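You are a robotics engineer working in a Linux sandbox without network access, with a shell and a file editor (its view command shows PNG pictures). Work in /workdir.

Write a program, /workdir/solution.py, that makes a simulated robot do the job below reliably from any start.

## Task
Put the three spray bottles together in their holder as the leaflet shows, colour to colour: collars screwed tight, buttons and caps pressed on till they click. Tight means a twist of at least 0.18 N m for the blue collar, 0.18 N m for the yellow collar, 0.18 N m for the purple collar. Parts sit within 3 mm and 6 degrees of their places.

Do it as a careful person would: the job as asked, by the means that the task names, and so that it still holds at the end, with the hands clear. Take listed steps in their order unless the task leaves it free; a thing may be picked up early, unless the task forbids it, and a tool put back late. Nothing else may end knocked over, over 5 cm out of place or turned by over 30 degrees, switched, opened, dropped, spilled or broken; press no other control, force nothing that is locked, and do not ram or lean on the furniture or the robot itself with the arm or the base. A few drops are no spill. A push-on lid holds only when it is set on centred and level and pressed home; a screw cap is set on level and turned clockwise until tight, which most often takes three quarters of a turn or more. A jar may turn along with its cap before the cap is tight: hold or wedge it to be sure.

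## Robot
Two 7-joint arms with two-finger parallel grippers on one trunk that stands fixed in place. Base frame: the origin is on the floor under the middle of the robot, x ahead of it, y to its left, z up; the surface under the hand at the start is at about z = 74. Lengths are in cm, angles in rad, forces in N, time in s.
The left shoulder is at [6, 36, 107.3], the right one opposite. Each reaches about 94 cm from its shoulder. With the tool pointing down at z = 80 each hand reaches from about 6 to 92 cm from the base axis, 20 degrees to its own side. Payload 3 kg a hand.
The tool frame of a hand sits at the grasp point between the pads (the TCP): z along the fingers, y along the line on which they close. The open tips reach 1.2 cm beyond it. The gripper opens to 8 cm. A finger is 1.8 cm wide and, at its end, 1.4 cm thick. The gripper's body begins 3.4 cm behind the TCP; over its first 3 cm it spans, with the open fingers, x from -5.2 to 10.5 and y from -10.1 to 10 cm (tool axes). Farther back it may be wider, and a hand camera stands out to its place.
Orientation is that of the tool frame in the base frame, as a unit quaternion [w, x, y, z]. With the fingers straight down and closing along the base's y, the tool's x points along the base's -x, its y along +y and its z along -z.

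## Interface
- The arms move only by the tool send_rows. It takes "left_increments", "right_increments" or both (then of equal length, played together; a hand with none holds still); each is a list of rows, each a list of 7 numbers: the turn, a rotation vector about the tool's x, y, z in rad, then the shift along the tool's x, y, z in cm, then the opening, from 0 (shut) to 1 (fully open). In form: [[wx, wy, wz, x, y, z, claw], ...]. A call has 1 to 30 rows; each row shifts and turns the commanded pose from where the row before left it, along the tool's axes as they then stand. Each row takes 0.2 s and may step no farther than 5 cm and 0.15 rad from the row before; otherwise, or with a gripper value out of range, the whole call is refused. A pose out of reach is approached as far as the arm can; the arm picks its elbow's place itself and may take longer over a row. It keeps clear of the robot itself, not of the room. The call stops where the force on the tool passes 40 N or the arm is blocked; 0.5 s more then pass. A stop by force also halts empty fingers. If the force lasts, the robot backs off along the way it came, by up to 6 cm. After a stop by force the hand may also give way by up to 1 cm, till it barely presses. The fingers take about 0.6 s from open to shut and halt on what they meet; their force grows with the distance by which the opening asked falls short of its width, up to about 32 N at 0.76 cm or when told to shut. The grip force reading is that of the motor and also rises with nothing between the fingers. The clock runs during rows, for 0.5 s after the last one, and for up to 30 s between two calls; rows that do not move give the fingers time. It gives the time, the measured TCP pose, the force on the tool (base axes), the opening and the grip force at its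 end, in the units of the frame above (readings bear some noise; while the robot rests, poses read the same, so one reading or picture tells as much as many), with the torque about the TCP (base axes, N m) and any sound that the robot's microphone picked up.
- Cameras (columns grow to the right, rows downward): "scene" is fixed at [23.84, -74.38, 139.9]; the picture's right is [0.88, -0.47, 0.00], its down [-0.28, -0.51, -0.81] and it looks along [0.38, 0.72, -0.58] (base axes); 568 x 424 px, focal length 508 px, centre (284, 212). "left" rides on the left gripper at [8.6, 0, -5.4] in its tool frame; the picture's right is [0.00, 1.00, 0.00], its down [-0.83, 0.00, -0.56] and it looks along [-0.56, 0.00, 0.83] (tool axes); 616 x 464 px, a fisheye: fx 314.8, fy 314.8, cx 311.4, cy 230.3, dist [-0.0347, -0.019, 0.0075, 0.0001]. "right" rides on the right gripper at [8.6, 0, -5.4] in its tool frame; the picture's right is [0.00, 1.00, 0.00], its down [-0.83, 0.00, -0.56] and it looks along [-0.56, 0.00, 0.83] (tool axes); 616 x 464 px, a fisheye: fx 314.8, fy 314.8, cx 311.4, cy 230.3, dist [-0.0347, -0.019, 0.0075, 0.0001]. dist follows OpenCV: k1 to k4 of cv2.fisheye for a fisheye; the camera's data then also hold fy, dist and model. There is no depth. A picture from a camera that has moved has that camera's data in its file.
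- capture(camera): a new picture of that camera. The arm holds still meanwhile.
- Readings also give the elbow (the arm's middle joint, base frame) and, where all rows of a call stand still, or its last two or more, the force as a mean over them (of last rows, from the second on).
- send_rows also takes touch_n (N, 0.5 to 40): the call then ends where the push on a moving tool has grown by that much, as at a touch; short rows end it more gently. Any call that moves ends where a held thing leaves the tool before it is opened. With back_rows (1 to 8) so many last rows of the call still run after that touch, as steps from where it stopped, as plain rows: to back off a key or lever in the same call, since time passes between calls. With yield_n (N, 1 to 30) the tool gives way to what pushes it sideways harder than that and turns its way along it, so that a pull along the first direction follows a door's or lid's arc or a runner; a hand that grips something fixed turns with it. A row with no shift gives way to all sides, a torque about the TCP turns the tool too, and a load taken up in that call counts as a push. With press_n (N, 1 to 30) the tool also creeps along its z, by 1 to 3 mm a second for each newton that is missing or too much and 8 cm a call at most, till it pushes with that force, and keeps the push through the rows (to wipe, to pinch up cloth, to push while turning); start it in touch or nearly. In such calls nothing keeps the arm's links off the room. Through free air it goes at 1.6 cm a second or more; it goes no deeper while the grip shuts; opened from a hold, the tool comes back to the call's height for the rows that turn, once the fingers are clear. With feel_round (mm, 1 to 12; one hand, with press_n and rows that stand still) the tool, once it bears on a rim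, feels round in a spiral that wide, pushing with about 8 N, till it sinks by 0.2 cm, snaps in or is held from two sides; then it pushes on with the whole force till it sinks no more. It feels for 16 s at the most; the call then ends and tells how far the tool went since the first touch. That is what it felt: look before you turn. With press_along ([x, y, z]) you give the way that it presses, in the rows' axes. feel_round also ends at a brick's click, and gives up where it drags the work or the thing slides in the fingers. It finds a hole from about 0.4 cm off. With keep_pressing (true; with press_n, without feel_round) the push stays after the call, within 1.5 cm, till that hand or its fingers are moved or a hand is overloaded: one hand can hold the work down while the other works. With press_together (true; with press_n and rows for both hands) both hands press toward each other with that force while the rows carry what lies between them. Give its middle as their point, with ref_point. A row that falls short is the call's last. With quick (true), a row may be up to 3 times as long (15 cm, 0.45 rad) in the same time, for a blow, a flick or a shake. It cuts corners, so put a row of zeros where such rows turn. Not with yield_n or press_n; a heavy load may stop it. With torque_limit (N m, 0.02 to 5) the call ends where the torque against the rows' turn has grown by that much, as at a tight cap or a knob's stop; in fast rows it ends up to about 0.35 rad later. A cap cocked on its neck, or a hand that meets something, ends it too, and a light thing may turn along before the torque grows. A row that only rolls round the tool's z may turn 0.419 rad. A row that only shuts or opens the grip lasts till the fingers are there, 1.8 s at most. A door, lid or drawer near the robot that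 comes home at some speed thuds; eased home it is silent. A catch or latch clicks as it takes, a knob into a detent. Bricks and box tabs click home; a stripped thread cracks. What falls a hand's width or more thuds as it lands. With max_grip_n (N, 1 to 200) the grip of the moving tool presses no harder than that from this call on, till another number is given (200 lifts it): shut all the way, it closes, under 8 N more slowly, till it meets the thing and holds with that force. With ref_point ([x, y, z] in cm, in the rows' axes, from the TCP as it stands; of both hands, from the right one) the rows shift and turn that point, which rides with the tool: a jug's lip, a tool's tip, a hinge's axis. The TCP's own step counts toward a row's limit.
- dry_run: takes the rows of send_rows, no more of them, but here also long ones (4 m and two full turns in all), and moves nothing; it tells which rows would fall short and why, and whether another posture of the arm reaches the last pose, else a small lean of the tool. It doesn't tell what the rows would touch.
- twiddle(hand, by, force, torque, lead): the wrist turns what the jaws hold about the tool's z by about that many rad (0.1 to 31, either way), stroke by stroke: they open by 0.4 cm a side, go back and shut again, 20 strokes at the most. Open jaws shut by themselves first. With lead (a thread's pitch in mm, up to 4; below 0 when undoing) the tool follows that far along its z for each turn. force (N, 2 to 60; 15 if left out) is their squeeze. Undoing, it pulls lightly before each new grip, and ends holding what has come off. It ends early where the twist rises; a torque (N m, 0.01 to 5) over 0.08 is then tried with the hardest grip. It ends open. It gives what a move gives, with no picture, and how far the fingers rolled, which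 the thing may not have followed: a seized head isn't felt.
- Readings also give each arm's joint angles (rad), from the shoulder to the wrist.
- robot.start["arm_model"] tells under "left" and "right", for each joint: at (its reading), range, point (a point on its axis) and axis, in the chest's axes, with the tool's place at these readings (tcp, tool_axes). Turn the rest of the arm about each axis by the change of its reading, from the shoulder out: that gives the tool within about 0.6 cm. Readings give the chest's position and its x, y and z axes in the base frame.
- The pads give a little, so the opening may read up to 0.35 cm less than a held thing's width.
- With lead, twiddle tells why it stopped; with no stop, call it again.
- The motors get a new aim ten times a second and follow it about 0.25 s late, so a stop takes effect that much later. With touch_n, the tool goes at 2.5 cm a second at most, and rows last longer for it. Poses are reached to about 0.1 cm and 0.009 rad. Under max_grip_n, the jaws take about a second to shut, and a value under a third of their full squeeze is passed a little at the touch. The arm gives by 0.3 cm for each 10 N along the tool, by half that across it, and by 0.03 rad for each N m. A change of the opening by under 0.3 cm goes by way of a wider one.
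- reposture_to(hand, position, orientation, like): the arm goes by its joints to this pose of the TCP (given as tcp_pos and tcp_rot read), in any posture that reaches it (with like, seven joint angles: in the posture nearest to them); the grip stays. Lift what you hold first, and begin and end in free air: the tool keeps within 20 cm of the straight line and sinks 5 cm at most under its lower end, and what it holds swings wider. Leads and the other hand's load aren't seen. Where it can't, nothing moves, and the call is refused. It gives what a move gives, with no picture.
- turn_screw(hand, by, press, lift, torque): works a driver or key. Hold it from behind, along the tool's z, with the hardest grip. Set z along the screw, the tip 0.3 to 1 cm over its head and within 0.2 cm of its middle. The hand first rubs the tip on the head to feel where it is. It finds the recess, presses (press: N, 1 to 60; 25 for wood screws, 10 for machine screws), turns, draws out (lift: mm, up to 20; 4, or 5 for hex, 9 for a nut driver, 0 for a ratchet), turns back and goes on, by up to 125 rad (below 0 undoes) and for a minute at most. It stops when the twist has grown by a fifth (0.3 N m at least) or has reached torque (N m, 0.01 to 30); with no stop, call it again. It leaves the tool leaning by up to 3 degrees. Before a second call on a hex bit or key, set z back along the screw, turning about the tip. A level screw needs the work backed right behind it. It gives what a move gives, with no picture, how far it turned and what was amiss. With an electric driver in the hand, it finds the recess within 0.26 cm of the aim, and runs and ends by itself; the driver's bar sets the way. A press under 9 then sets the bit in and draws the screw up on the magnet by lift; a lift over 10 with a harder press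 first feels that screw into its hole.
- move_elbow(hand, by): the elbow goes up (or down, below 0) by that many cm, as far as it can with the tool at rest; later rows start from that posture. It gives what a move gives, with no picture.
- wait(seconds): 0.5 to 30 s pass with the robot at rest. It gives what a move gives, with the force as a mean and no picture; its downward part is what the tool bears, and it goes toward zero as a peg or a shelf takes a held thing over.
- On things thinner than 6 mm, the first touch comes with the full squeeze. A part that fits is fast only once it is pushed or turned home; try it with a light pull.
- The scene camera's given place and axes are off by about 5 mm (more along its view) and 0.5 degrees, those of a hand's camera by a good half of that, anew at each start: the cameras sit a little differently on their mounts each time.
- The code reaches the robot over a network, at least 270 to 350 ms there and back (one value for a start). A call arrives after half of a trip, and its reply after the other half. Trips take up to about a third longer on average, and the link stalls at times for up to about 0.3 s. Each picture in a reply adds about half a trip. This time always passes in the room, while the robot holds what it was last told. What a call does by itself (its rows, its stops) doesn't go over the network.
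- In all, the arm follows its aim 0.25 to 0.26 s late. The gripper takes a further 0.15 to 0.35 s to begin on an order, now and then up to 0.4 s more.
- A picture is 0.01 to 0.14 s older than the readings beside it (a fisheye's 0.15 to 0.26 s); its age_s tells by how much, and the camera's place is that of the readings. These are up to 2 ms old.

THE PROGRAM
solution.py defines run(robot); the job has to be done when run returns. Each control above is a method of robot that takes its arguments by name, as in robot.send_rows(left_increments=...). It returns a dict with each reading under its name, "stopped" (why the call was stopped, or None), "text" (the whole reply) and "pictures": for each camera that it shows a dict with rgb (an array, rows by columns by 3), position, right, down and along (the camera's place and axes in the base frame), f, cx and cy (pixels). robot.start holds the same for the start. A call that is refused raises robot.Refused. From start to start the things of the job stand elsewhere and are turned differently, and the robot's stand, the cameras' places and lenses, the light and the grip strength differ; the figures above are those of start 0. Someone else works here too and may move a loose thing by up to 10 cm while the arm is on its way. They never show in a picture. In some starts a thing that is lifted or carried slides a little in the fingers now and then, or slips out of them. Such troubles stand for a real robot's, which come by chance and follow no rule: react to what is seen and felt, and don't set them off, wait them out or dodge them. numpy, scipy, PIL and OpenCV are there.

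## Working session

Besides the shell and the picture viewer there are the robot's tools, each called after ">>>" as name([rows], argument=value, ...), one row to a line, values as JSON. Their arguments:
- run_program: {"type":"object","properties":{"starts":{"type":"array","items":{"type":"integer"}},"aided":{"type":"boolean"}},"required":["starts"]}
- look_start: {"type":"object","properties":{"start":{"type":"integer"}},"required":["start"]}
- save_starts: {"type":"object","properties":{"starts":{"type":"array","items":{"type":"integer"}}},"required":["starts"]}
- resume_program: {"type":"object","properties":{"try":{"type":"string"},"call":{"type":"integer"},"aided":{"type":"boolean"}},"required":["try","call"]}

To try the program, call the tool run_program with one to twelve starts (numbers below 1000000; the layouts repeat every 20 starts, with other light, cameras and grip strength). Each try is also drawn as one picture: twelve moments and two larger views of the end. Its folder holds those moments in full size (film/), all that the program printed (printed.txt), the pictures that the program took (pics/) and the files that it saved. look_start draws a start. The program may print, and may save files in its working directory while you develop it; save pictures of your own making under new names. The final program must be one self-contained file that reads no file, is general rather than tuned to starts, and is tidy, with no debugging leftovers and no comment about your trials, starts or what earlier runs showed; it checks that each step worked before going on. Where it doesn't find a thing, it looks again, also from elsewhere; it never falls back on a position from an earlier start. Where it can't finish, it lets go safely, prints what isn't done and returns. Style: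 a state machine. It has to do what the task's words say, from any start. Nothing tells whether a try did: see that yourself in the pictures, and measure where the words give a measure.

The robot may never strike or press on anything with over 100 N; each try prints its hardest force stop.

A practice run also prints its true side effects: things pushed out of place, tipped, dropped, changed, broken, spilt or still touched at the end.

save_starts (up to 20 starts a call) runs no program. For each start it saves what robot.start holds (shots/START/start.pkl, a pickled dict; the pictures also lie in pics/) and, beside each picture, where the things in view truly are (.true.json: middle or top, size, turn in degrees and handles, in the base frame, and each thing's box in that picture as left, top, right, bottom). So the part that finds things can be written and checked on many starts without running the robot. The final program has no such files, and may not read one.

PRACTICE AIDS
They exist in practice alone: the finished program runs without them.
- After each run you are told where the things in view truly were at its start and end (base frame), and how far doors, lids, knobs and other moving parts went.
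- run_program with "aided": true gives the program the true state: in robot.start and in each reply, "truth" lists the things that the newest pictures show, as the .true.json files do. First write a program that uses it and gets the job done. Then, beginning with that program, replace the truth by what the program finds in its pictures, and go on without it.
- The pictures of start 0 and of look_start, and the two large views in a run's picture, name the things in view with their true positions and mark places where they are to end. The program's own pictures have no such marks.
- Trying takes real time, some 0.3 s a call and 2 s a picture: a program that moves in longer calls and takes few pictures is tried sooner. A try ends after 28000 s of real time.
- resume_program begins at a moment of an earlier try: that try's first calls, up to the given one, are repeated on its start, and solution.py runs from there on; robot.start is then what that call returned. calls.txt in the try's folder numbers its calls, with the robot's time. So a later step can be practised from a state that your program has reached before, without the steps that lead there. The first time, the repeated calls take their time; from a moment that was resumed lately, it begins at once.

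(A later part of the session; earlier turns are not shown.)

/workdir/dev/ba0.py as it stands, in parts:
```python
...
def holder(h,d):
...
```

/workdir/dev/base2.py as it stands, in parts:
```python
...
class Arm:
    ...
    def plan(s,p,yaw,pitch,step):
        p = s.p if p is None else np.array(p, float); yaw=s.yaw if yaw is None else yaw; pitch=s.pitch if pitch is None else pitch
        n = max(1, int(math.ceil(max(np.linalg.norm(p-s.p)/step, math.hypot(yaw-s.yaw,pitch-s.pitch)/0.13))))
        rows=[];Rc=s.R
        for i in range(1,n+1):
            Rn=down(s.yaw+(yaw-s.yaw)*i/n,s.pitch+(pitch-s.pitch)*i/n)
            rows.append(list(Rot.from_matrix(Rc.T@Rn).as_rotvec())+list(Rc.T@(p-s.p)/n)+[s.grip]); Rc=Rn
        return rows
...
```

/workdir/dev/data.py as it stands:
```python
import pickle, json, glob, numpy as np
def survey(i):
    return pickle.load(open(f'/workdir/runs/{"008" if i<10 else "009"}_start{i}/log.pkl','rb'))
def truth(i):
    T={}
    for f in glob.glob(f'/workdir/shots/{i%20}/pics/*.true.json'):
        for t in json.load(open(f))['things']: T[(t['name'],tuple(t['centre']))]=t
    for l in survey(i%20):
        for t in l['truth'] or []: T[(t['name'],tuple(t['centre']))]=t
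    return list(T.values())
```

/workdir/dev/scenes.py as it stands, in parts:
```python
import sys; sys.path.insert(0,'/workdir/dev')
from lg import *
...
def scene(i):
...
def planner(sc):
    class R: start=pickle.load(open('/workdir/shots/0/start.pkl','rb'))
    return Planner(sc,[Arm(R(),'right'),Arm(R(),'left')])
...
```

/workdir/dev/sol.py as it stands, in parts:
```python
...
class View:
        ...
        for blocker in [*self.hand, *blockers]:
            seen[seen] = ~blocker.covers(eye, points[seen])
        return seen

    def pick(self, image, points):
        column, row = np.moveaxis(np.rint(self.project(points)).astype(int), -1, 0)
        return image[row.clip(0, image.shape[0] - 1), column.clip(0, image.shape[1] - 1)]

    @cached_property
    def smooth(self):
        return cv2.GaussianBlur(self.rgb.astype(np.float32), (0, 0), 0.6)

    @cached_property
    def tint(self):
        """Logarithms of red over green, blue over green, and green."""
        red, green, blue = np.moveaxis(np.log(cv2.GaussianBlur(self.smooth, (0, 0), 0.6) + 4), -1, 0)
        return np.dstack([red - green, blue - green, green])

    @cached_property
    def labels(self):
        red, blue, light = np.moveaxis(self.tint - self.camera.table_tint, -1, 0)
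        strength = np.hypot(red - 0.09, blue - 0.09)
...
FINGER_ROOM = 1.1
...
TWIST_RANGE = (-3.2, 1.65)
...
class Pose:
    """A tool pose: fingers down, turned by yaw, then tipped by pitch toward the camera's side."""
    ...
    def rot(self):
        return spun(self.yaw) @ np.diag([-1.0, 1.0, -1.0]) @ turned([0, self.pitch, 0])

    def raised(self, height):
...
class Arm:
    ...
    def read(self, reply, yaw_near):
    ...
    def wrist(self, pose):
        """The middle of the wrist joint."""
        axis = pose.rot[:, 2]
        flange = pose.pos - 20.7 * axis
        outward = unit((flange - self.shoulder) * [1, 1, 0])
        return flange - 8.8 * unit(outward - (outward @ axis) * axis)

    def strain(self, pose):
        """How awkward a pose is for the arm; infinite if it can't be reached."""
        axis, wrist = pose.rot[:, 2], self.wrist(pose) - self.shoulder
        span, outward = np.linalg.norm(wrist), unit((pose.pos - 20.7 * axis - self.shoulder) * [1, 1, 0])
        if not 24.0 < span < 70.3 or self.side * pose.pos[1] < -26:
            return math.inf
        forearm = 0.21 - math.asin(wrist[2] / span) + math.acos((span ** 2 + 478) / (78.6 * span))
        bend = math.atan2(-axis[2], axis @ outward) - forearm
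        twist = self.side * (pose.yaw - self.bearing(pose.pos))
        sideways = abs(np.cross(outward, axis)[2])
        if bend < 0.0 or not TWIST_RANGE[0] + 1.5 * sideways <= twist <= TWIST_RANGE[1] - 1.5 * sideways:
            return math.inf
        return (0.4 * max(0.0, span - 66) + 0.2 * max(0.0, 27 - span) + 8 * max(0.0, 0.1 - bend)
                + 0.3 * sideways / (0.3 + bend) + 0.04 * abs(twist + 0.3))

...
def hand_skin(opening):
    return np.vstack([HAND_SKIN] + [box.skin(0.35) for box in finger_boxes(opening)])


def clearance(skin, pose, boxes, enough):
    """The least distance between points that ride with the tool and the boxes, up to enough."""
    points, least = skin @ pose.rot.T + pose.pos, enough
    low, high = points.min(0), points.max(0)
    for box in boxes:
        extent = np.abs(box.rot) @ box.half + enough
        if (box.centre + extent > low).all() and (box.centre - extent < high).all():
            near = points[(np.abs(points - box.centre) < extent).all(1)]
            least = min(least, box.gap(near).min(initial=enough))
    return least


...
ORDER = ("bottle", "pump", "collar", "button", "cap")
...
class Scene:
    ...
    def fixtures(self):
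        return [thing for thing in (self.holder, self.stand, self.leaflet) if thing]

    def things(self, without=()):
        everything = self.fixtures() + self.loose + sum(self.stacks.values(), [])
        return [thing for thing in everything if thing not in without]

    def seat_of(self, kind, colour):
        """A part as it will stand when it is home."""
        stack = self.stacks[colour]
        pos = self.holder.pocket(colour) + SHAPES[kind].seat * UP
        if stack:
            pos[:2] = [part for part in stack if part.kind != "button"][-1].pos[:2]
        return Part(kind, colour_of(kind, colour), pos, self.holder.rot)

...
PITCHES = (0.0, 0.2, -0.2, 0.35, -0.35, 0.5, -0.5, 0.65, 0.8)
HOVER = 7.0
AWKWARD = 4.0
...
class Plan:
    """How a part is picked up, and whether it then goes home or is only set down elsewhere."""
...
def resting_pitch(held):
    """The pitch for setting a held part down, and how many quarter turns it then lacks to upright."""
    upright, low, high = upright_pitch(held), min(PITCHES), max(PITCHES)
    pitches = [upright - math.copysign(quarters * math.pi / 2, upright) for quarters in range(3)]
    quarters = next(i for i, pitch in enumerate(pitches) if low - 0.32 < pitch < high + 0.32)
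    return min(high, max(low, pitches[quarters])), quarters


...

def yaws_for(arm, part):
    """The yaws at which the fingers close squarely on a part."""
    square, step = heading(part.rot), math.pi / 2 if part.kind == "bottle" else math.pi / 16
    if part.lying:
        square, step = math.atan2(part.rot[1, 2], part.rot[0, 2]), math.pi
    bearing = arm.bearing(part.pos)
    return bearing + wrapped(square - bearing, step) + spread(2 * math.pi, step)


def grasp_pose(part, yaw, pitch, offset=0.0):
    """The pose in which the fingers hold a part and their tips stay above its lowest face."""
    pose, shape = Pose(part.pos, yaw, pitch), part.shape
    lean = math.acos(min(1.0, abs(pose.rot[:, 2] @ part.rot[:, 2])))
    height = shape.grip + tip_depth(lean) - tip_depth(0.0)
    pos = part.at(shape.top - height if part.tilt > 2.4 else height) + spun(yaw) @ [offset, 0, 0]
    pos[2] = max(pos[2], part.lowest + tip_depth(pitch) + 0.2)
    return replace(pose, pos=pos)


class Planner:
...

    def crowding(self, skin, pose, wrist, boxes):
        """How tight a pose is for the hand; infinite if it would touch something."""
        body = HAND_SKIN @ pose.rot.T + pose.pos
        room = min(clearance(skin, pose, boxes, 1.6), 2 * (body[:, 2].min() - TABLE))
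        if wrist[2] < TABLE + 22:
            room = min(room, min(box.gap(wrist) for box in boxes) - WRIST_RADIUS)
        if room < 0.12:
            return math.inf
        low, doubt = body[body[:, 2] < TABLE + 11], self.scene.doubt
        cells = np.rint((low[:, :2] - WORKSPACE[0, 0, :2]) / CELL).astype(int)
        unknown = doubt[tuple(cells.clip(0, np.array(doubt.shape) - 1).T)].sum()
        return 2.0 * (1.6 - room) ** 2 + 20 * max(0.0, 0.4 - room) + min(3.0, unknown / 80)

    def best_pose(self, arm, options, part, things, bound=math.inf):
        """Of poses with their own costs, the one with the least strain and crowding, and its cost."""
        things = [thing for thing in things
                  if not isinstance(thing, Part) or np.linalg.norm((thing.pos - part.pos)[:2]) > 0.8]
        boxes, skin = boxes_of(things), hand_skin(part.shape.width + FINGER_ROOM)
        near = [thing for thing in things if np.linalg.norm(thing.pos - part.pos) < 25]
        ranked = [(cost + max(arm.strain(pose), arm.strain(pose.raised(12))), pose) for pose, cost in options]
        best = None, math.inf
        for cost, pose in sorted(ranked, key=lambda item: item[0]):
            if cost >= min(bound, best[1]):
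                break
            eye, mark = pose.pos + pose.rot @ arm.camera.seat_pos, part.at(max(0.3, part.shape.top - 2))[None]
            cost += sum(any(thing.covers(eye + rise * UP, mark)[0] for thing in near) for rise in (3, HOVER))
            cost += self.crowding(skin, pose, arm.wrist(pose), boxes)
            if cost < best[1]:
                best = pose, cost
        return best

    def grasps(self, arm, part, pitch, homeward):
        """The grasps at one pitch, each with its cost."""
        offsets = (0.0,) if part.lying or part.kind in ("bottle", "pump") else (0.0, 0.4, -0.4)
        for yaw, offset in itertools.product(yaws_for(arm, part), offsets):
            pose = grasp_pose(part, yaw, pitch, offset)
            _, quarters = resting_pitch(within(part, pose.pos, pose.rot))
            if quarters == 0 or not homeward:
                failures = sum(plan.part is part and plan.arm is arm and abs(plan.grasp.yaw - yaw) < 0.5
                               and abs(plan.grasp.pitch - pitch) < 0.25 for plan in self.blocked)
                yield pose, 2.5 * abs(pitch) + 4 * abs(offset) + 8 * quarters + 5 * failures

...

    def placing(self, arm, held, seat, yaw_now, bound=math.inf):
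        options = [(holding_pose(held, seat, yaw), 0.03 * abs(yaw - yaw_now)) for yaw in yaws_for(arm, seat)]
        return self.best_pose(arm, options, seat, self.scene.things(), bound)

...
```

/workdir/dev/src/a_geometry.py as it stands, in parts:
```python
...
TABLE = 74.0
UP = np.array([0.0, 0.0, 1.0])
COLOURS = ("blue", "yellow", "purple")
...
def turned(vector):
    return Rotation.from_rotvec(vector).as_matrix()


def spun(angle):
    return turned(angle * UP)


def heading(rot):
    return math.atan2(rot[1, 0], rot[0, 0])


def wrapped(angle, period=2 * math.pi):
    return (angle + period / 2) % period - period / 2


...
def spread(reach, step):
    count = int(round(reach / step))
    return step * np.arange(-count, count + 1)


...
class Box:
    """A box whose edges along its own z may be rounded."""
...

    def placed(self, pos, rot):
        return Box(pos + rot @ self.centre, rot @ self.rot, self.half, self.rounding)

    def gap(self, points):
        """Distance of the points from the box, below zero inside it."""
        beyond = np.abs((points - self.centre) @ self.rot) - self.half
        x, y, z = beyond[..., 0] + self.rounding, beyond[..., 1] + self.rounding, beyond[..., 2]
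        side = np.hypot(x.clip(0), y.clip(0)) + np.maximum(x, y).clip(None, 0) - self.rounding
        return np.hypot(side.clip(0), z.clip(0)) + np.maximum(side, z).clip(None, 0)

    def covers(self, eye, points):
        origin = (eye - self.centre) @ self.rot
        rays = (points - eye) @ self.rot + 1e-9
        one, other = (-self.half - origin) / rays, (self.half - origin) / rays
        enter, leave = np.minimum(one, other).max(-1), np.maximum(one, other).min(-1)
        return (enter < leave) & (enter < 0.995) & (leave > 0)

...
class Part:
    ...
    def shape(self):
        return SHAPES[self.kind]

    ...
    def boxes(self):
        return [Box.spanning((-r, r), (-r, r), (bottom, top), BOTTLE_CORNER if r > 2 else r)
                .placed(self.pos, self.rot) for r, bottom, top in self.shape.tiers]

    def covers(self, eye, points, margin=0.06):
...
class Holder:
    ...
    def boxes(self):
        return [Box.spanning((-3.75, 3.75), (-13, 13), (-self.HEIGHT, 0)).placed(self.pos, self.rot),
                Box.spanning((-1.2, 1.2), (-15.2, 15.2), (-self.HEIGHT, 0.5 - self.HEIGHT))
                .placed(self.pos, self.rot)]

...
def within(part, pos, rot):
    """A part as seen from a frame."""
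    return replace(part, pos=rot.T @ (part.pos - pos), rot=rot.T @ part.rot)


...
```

```bash
cd /workdir; cat > /tmp/t2.py <<'EOF'
import sys; sys.path.insert(0,'/workdir/dev')
from scenes import *
for i,xy,fill in [(0,(64,-32),1),(16,(39,-5),0)]:
    sc=scene(i); P=planner(sc)
    p=min(sc.loose,key=lambda p:np.linalg.norm(p.pos[:2]-xy))
    if fill:
      for k in ORDER[:ORDER.index(p.kind)]:
        for c in COLOURS: sc.stacks[c].append(sc.seat_of(k,c))
        sc.loose=[q for q in sc.loose if q.kind!=k]
      sc.loose=[q for q in sc.loose if q.kind!='button' or q is p]
    print(i,p.pos,sc.stand.pos,heading(sc.stand.rot),sc.holder.pos,heading(sc.holder.rot))
    skin=hand_skin(p.shape.width+FINGER_ROOM)
    for pitch in (0,-.2,-.35,-.5):
      for dy in (-.4,-.2,0,.2,.4):
        pose=grasp_pose(p,heading((sc.stand if fill else sc.holder).rot)+dy,pitch,-0.4*(1-fill))
        c=sorted((clearance(skin,pose,t.boxes(),1.6),str(t)[:14]) for t in sc.things(without=[p]))[:2]
        print(pitch,dy,[(round(float(a),2),b) for a,b in c],[round(a.strain(pose),1) for a in P.arms])
EOF
python3 /tmp/t2.py
```

```text
0 [ 64.  -32.3  74. ] [ 73.  -38.   83.7] 0.35000000000000003 [58.55 -7.5  77.19] 0.0
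0 -0.4 [(-1.47, 'Stand(pos=arra'), (1.6, 'Holder(pos=arr')] [np.float64(0.0), inf]
0 -0.2 [(-1.41, 'Stand(pos=arra'), (1.6, 'Holder(pos=arr')] [np.float64(0.0), inf]
0 0 [(-1.55, 'Stand(pos=arra'), (1.6, 'Holder(pos=arr')] [np.float64(0.0), inf]
0 0.2 [(-1.59, 'Stand(pos=arra'), (1.6, 'Holder(pos=arr')] [np.float64(0.0), inf]
0 0.4 [(-1.97, 'Stand(pos=arra'), (1.6, 'Holder(pos=arr')] [np.float64(0.0), inf]
-0.2 -0.4 [(-0.81, 'Stand(pos=arra'), (1.6, 'Holder(pos=arr')] [np.float64(0.0), inf]
-0.2 -0.2 [(-0.66, 'Stand(pos=arra'), (1.6, 'Holder(pos=arr')] [np.float64(0.0), inf]
-0.2 0 [(-0.59, 'Stand(pos=arra'), (1.6, 'Holder(pos=arr')] [np.float64(0.0), inf]
-0.2 0.2 [(-0.91, 'Stand(pos=arra'), (1.6, 'Holder(pos=arr')] [np.float64(0.1), inf]
-0.2 0.4 [(-1.31, 'Stand(pos=arra'), (1.6, 'Holder(pos=arr')] [np.float64(0.1), inf]
-0.35 -0.4 [(-0.15, 'Stand(pos=arra'), (0.24, 'blue cap')] [inf, inf]
-0.35 -0.2 [(0.07, 'Stand(pos=arra'), (1.34, 'blue cap')] [inf, inf]
-0.35 0 [(0.24, 'Stand(pos=arra'), (1.6, 'Holder(pos=arr')] [inf, inf]
-0.35 0.2 [(-0.09, 'Stand(pos=arra'), (1.6, 'Holder(pos=arr')] [inf, inf]
-0.35 0.4 [(-0.78, 'Stand(pos=arra'), (1.6, 'Holder(pos=arr')] [np.float64(0.8), inf]
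-0.5 -0.4 [(0.08, 'blue cap'), (0.59, 'Stand(pos=arra')] [inf, inf]
-0.5 -0.2 [(0.87, 'Stand(pos=arra'), (1.28, 'blue cap')] [inf, inf]
-0.5 0 [(1.03, 'Stand(pos=arra'), (1.6, 'Holder(pos=arr')] [inf, inf]
-0.5 0.2 [(0.53, 'Stand(pos=arra'), (1.6, 'Holder(pos=arr')] [inf, inf]
-0.5 0.4 [(-0.24, 'Stand(pos=arra'), (1.6, 'Holder(pos=arr')] [inf, inf]
16 [39.  -4.9 74. ] [ 44.5 -26.   83.7] 0.525 [43.55  3.   77.19] 0.0
0 -0.4 [(-1.19, 'Holder(pos=arr'), (1.6, 'Leaflet(pos=ar')] [np.float64(0.1), np.float64(0.0)]
0 -0.2 [(-0.66, 'Holder(pos=arr'), (1.6, 'Leaflet(pos=ar')] [np.float64(0.1), np.float64(0.0)]
0 0 [(0.1, 'Holder(pos=arr'), (1.6, 'Leaflet(pos=ar')] [np.float64(0.0), np.float64(0.0)]
0 0.2 [(-0.66, 'Holder(pos=arr'), (1.6, 'Leaflet(pos=ar')] [np.float64(0.0), np.float64(0.1)]
0 0.4 [(-1.19, 'Holder(pos=arr'), (1.6, 'Leaflet(pos=ar')] [np.float64(0.0), np.float64(0.1)]
-0.2 -0.4 [(-0.89, 'Holder(pos=arr'), (1.6, 'Leaflet(pos=ar')] [np.float64(0.3), np.float64(0.5)]
-0.2 -0.2 [(-0.52, 'Holder(pos=arr'), (1.6, 'Leaflet(pos=ar')] [np.float64(0.8), np.float64(0.2)]
-0.2 0 [(0.08, 'Holder(pos=arr'), (1.6, 'Leaflet(pos=ar')] [inf, np.float64(0.2)]
-0.2 0.2 [(-0.52, 'Holder(pos=arr'), (1.6, 'Leaflet(pos=ar')] [inf, np.float64(0.2)]
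-0.2 0.4 [(-0.89, 'Holder(pos=arr'), (1.6, 'Leaflet(pos=ar')] [inf, np.float64(0.2)]
-0.35 -0.4 [(-0.94, 'Holder(pos=arr'), (1.6, 'Leaflet(pos=ar')] [inf, inf]
-0.35 -0.2 [(-0.57, 'Holder(pos=arr'), (1.6, 'Leaflet(pos=ar')] [inf, inf]
-0.35 0 [(-0.06, 'Holder(pos=arr'), (1.6, 'Leaflet(pos=ar')] [inf, np.float64(1.1)]
-0.35 0.2 [(-0.57, 'Holder(pos=arr'), (1.6, 'Leaflet(pos=ar')] [inf, np.float64(0.3)]
-0.35 0.4 [(-0.94, 'Holder(pos=arr'), (1.6, 'Leaflet(pos=ar')] [inf, inf]
-0.5 -0.4 [(-1.06, 'Holder(pos=arr'), (1.6, 'Leaflet(pos=ar')] [inf, inf]
-0.5 -0.2 [(-0.68, 'Holder(pos=arr'), (1.6, 'Leaflet(pos=ar')] [inf, inf]
-0.5 0 [(-0.17, 'Holder(pos=arr'), (1.6, 'Leaflet(pos=ar')] [inf, inf]
-0.5 0.2 [(-0.68, 'Holder(pos=arr'), (1.6, 'Leaflet(pos=ar')] [inf, inf]
-0.5 0.4 [(-1.06, 'Holder(pos=arr'), (1.6, 'Leaflet(pos=ar')] [inf, inf]
```

```bash
cd /workdir; python3 - <<'EOF'
p='/workdir/dev/src/d_plan.py'; s=open(p).read()
a=s.index('def yaws_for'); b=s.index('def grasp_pose')
s=s[:a]+s[b:]
s=s.replace('''    def crowding(self, skin''','''    def yaws_for(self, arm, part):
        """The yaws at which the fingers close squarely on a part."""
        if part.lying:
            square, step = math.atan2(part.rot[1, 2], part.rot[0, 2]), math.pi
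        elif part.kind == "bottle":
            square, step = heading(part.rot), math.pi / 2
        else:
            nearest = min(self.scene.fixtures(), key=lambda thing: thing.boxes()[0].gap(part.pos))
            square, step = heading(nearest.rot), math.pi / 16
        bearing = arm.bearing(part.pos)
        yaws = bearing + wrapped(square - bearing, step) + spread(2 * math.pi, step)
        return [yaw for yaw in yaws if TWIST_RANGE[0] <= arm.side * (yaw - bearing) <= TWIST_RANGE[1]]

    def crowding(self, skin''')
s=s.replace('in yaws_for(','in self.yaws_for(').replace('product(yaws_for(','product(self.yaws_for(')
a=s.index('    def grasps('); b=s.index('    def placing')
s=s[:a]+'''    def grasps(self, arm, part, pitch, offset, homeward):
        """The grasps at one pitch and offset, each with its cost."""
        for yaw in self.yaws_for(arm, part):
            pose = grasp_pose(part, yaw, pitch, offset)
            _, quarters = resting_pitch(within(part, pose.pos, pose.rot))
            if quarters == 0 or not homeward:
                failures = sum(plan.part is part and plan.arm is arm and abs(plan.grasp.yaw - yaw) < 0.5
                               and abs(plan.grasp.pitch - pitch) < 0.25 for plan in self.blocked)
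                yield pose, 8 * quarters + 5 * failures

    def picking(self, part, busy_arm, seat=None, things=None):
        """The arm and grasp that suit picking a part up and, given its seat, putting it home."""
        best, things = Plan(part), things or self.scene.things()
        offsets = OFFSETS[:1] if part.lying or part.kind in ("bottle", "pump") else OFFSETS
        for offset, pitch, arm in itertools.product(offsets, PITCHES, self.arms):
            cost = 2.5 * abs(pitch) + 7 * abs(offset) + 0.3 * (arm is not busy_arm)
            if cost >= best.cost:
                continue
            options = self.grasps(arm, part, pitch, offset, bool(seat))
            grasp, picking = self.best_pose(arm, options, part, things, best.cost - cost)
            cost += picking
            if seat and grasp:
                cost += self.placing(arm, within(part, grasp.pos, grasp.rot), seat, grasp.yaw, best.cost - cost)[1]
            if cost < best.cost:
                best = Plan(part, arm, grasp, cost, bool(seat))
        return best

'''+s[b:]
s=s.replace('HOVER = 7.0','OFFSETS = (0.0, 0.3, -0.3, 0.6, -0.6)\nHOVER = 7.0')
s=s.replace('''            cost += sum(any(thing.covers(eye + rise * UP, mark)[0] for thing in near) for rise in (3, HOVER))
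            cost += self.crowding(skin, pose, arm.wrist(pose), boxes)
            if cost < best[1]:
                best = pose, cost
''','''            cost += self.crowding(skin, pose, arm.wrist(pose), boxes)
            if cost < best[1]:
                cost += sum(any(thing.covers(eye + rise * UP, mark)[0] for thing in near) for rise in (3, HOVER))
                best = min(best, (pose, cost), key=lambda item: item[1])
''')
s=s.replace('''        room = min(clearance(skin, pose, boxes, 1.6), 2 * (body[:, 2].min() - TABLE))
''','''        room = min(clearance(skin, pose, boxes, 1.6, 0.12), 2 * (body[:, 2].min() - TABLE))
''')
open(p,'w').write(s)
p='/workdir/dev/src/a_geometry.py'; s=open(p).read()
s=s.replace('''    return turned(angle * UP)
''','''    cos, sin = math.cos(angle), math.sin(angle)
    return np.array([[cos, -sin, 0.0], [sin, cos, 0.0], [0.0, 0.0, 1.0]])
''')
open(p,'w').write(s)
p='/workdir/dev/src/c_arm.py'; s=open(p).read()
s=s.replace('''        return spun(self.yaw) @ np.diag([-1.0, 1.0, -1.0]) @ turned([0, self.pitch, 0])
''','''        cos, sin = math.cos(self.pitch), math.sin(self.pitch)
        return spun(self.yaw) @ [[-cos, 0, -sin], [0, 1, 0], [sin, 0, -cos]]
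''')
s=s.replace('''        sideways = abs(np.cross(outward, axis)[2])
        if bend < 0.0 or not''','''        sideways = abs(outward[0] * axis[1] - outward[1] * axis[0])
        if bend < -0.3 or not''')
s=s.replace('''        return (0.4 * max(0.0, span - 66) + 0.2 * max(0.0, 27 - span) + 8 * max(0.0, 0.1 - bend)
                + 0.3 * sideways / (0.3 + bend) + 0.04 * abs(twist + 0.3))''','''        return (0.4 * max(0.0, span - 66) + 0.2 * max(0.0, 27 - span) + 8 * max(0.0, 0.1 - bend) + 3 * (bend < 0)
                + 0.3 * sideways / (0.3 + abs(bend)) + 0.04 * abs(twist + 0.3))''')
a=s.index('def clearance')
s=s[:a]+'''def clearance(skin, pose, boxes, enough, too_little=-math.inf):
    """The least distance between points that ride with the tool and the boxes, between two limits."""
    points, least = pose.rot @ skin.T + pose.pos[:, None], enough
    low, high = points.min(1), points.max(1)
    for box in boxes:
        start, end = box.centre - box.extent - enough, box.centre + box.extent + enough
        if least >= too_little and (end > low).all() and (start < high).all():
            near = points[:, ((points > start[:, None]) & (points < end[:, None])).all(0)]
            least = min(least, box.gap(near.T).min(initial=enough))
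    return least
'''
open(p,'w').write(s)
p='/workdir/dev/src/a_geometry.py'; s=open(p).read()
s=s.replace('''    def placed(self, pos, rot):
        return Box(''','''    @cached_property
    def extent(self):
        return np.abs(self.rot) @ self.half

    def placed(self, pos, rot):
        return Box(''')
open(p,'w').write(s)
EOF
dev/build.sh; python3 -c "
import sys; sys.path.insert(0,'dev')
from sol import *
print(Pose(np.zeros(3),.3,.4).rot-spun(.3) @ np.diag([-1.0, 1.0, -1.0]) @ turned([0,.4, 0]))"
(OMP_NUM_THREADS=1 timeout 500 python3 dev/scenes.py 0 1 2 3 4 5 6 7 8 9 > /tmp/o1 2>&1 &  OMP_NUM_THREADS=1 timeout 500 python3 dev/scenes.py 10 11 12 13 14 15 16 17 18 19 > /tmp/o2 2>&1; wait); cat /tmp/o1 /tmp/o2
```

```text
[[ 0.00000000e+00  0.00000000e+00 -5.55111512e-17]
 [ 0.00000000e+00  0.00000000e+00 -1.38777878e-17]
 [ 5.55111512e-17  0.00000000e+00  0.00000000e+00]]
0 6s button [ 64. -32.] 9.6 r -0.5
1 2s blue cap [ 30. -31.] 4.9 r 0.5
2 3s 
3 6s button [ 25. -53.] 4.2 r 0.35; button [ 54. -49.] 5.6 r -0.5
4 4s 
5 2s 
6 21s button [ 59. -10.] 6.6 r -0.5
7 7s CLEAR button [ 38. -19.] 4.5 l 0.0 -> [49.27 31.86 74.  ]; button [ 68. -48.] 5.5 r -0.5
8 3s 
9 3s 
10 7s CLEAR blue cap [44. -2.] 2.0 r 0.0 -> [ 41. -32.  74.]
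11 7s CLEAR button [54. -5.] 5.4 l 0.0 -> [69.27 31.87 74.  ]
12 7s 
13 6s 
14 3s 
15 17s button [53.  0.] 5.3 r -0.35
16 11s CLEAR button [39. -5.] 9.9 r 0.0 -> [ 67.51 -25.68  74.  ]; button [38. 14.] 3.6 r 0.2
17 7s CLEAR yellow collar [53. -2.] 2.0 r 0.0 -> [ 47. -26.  74.]
18 4s 
19 14s CLEAR yellow cap [38.  5.] 3.1 l 0.2 -> [51. 26. 74.]; CLEAR button [50. -9.] 10.3 l 0.35 -> [64.73 32.13 74.  ]
```

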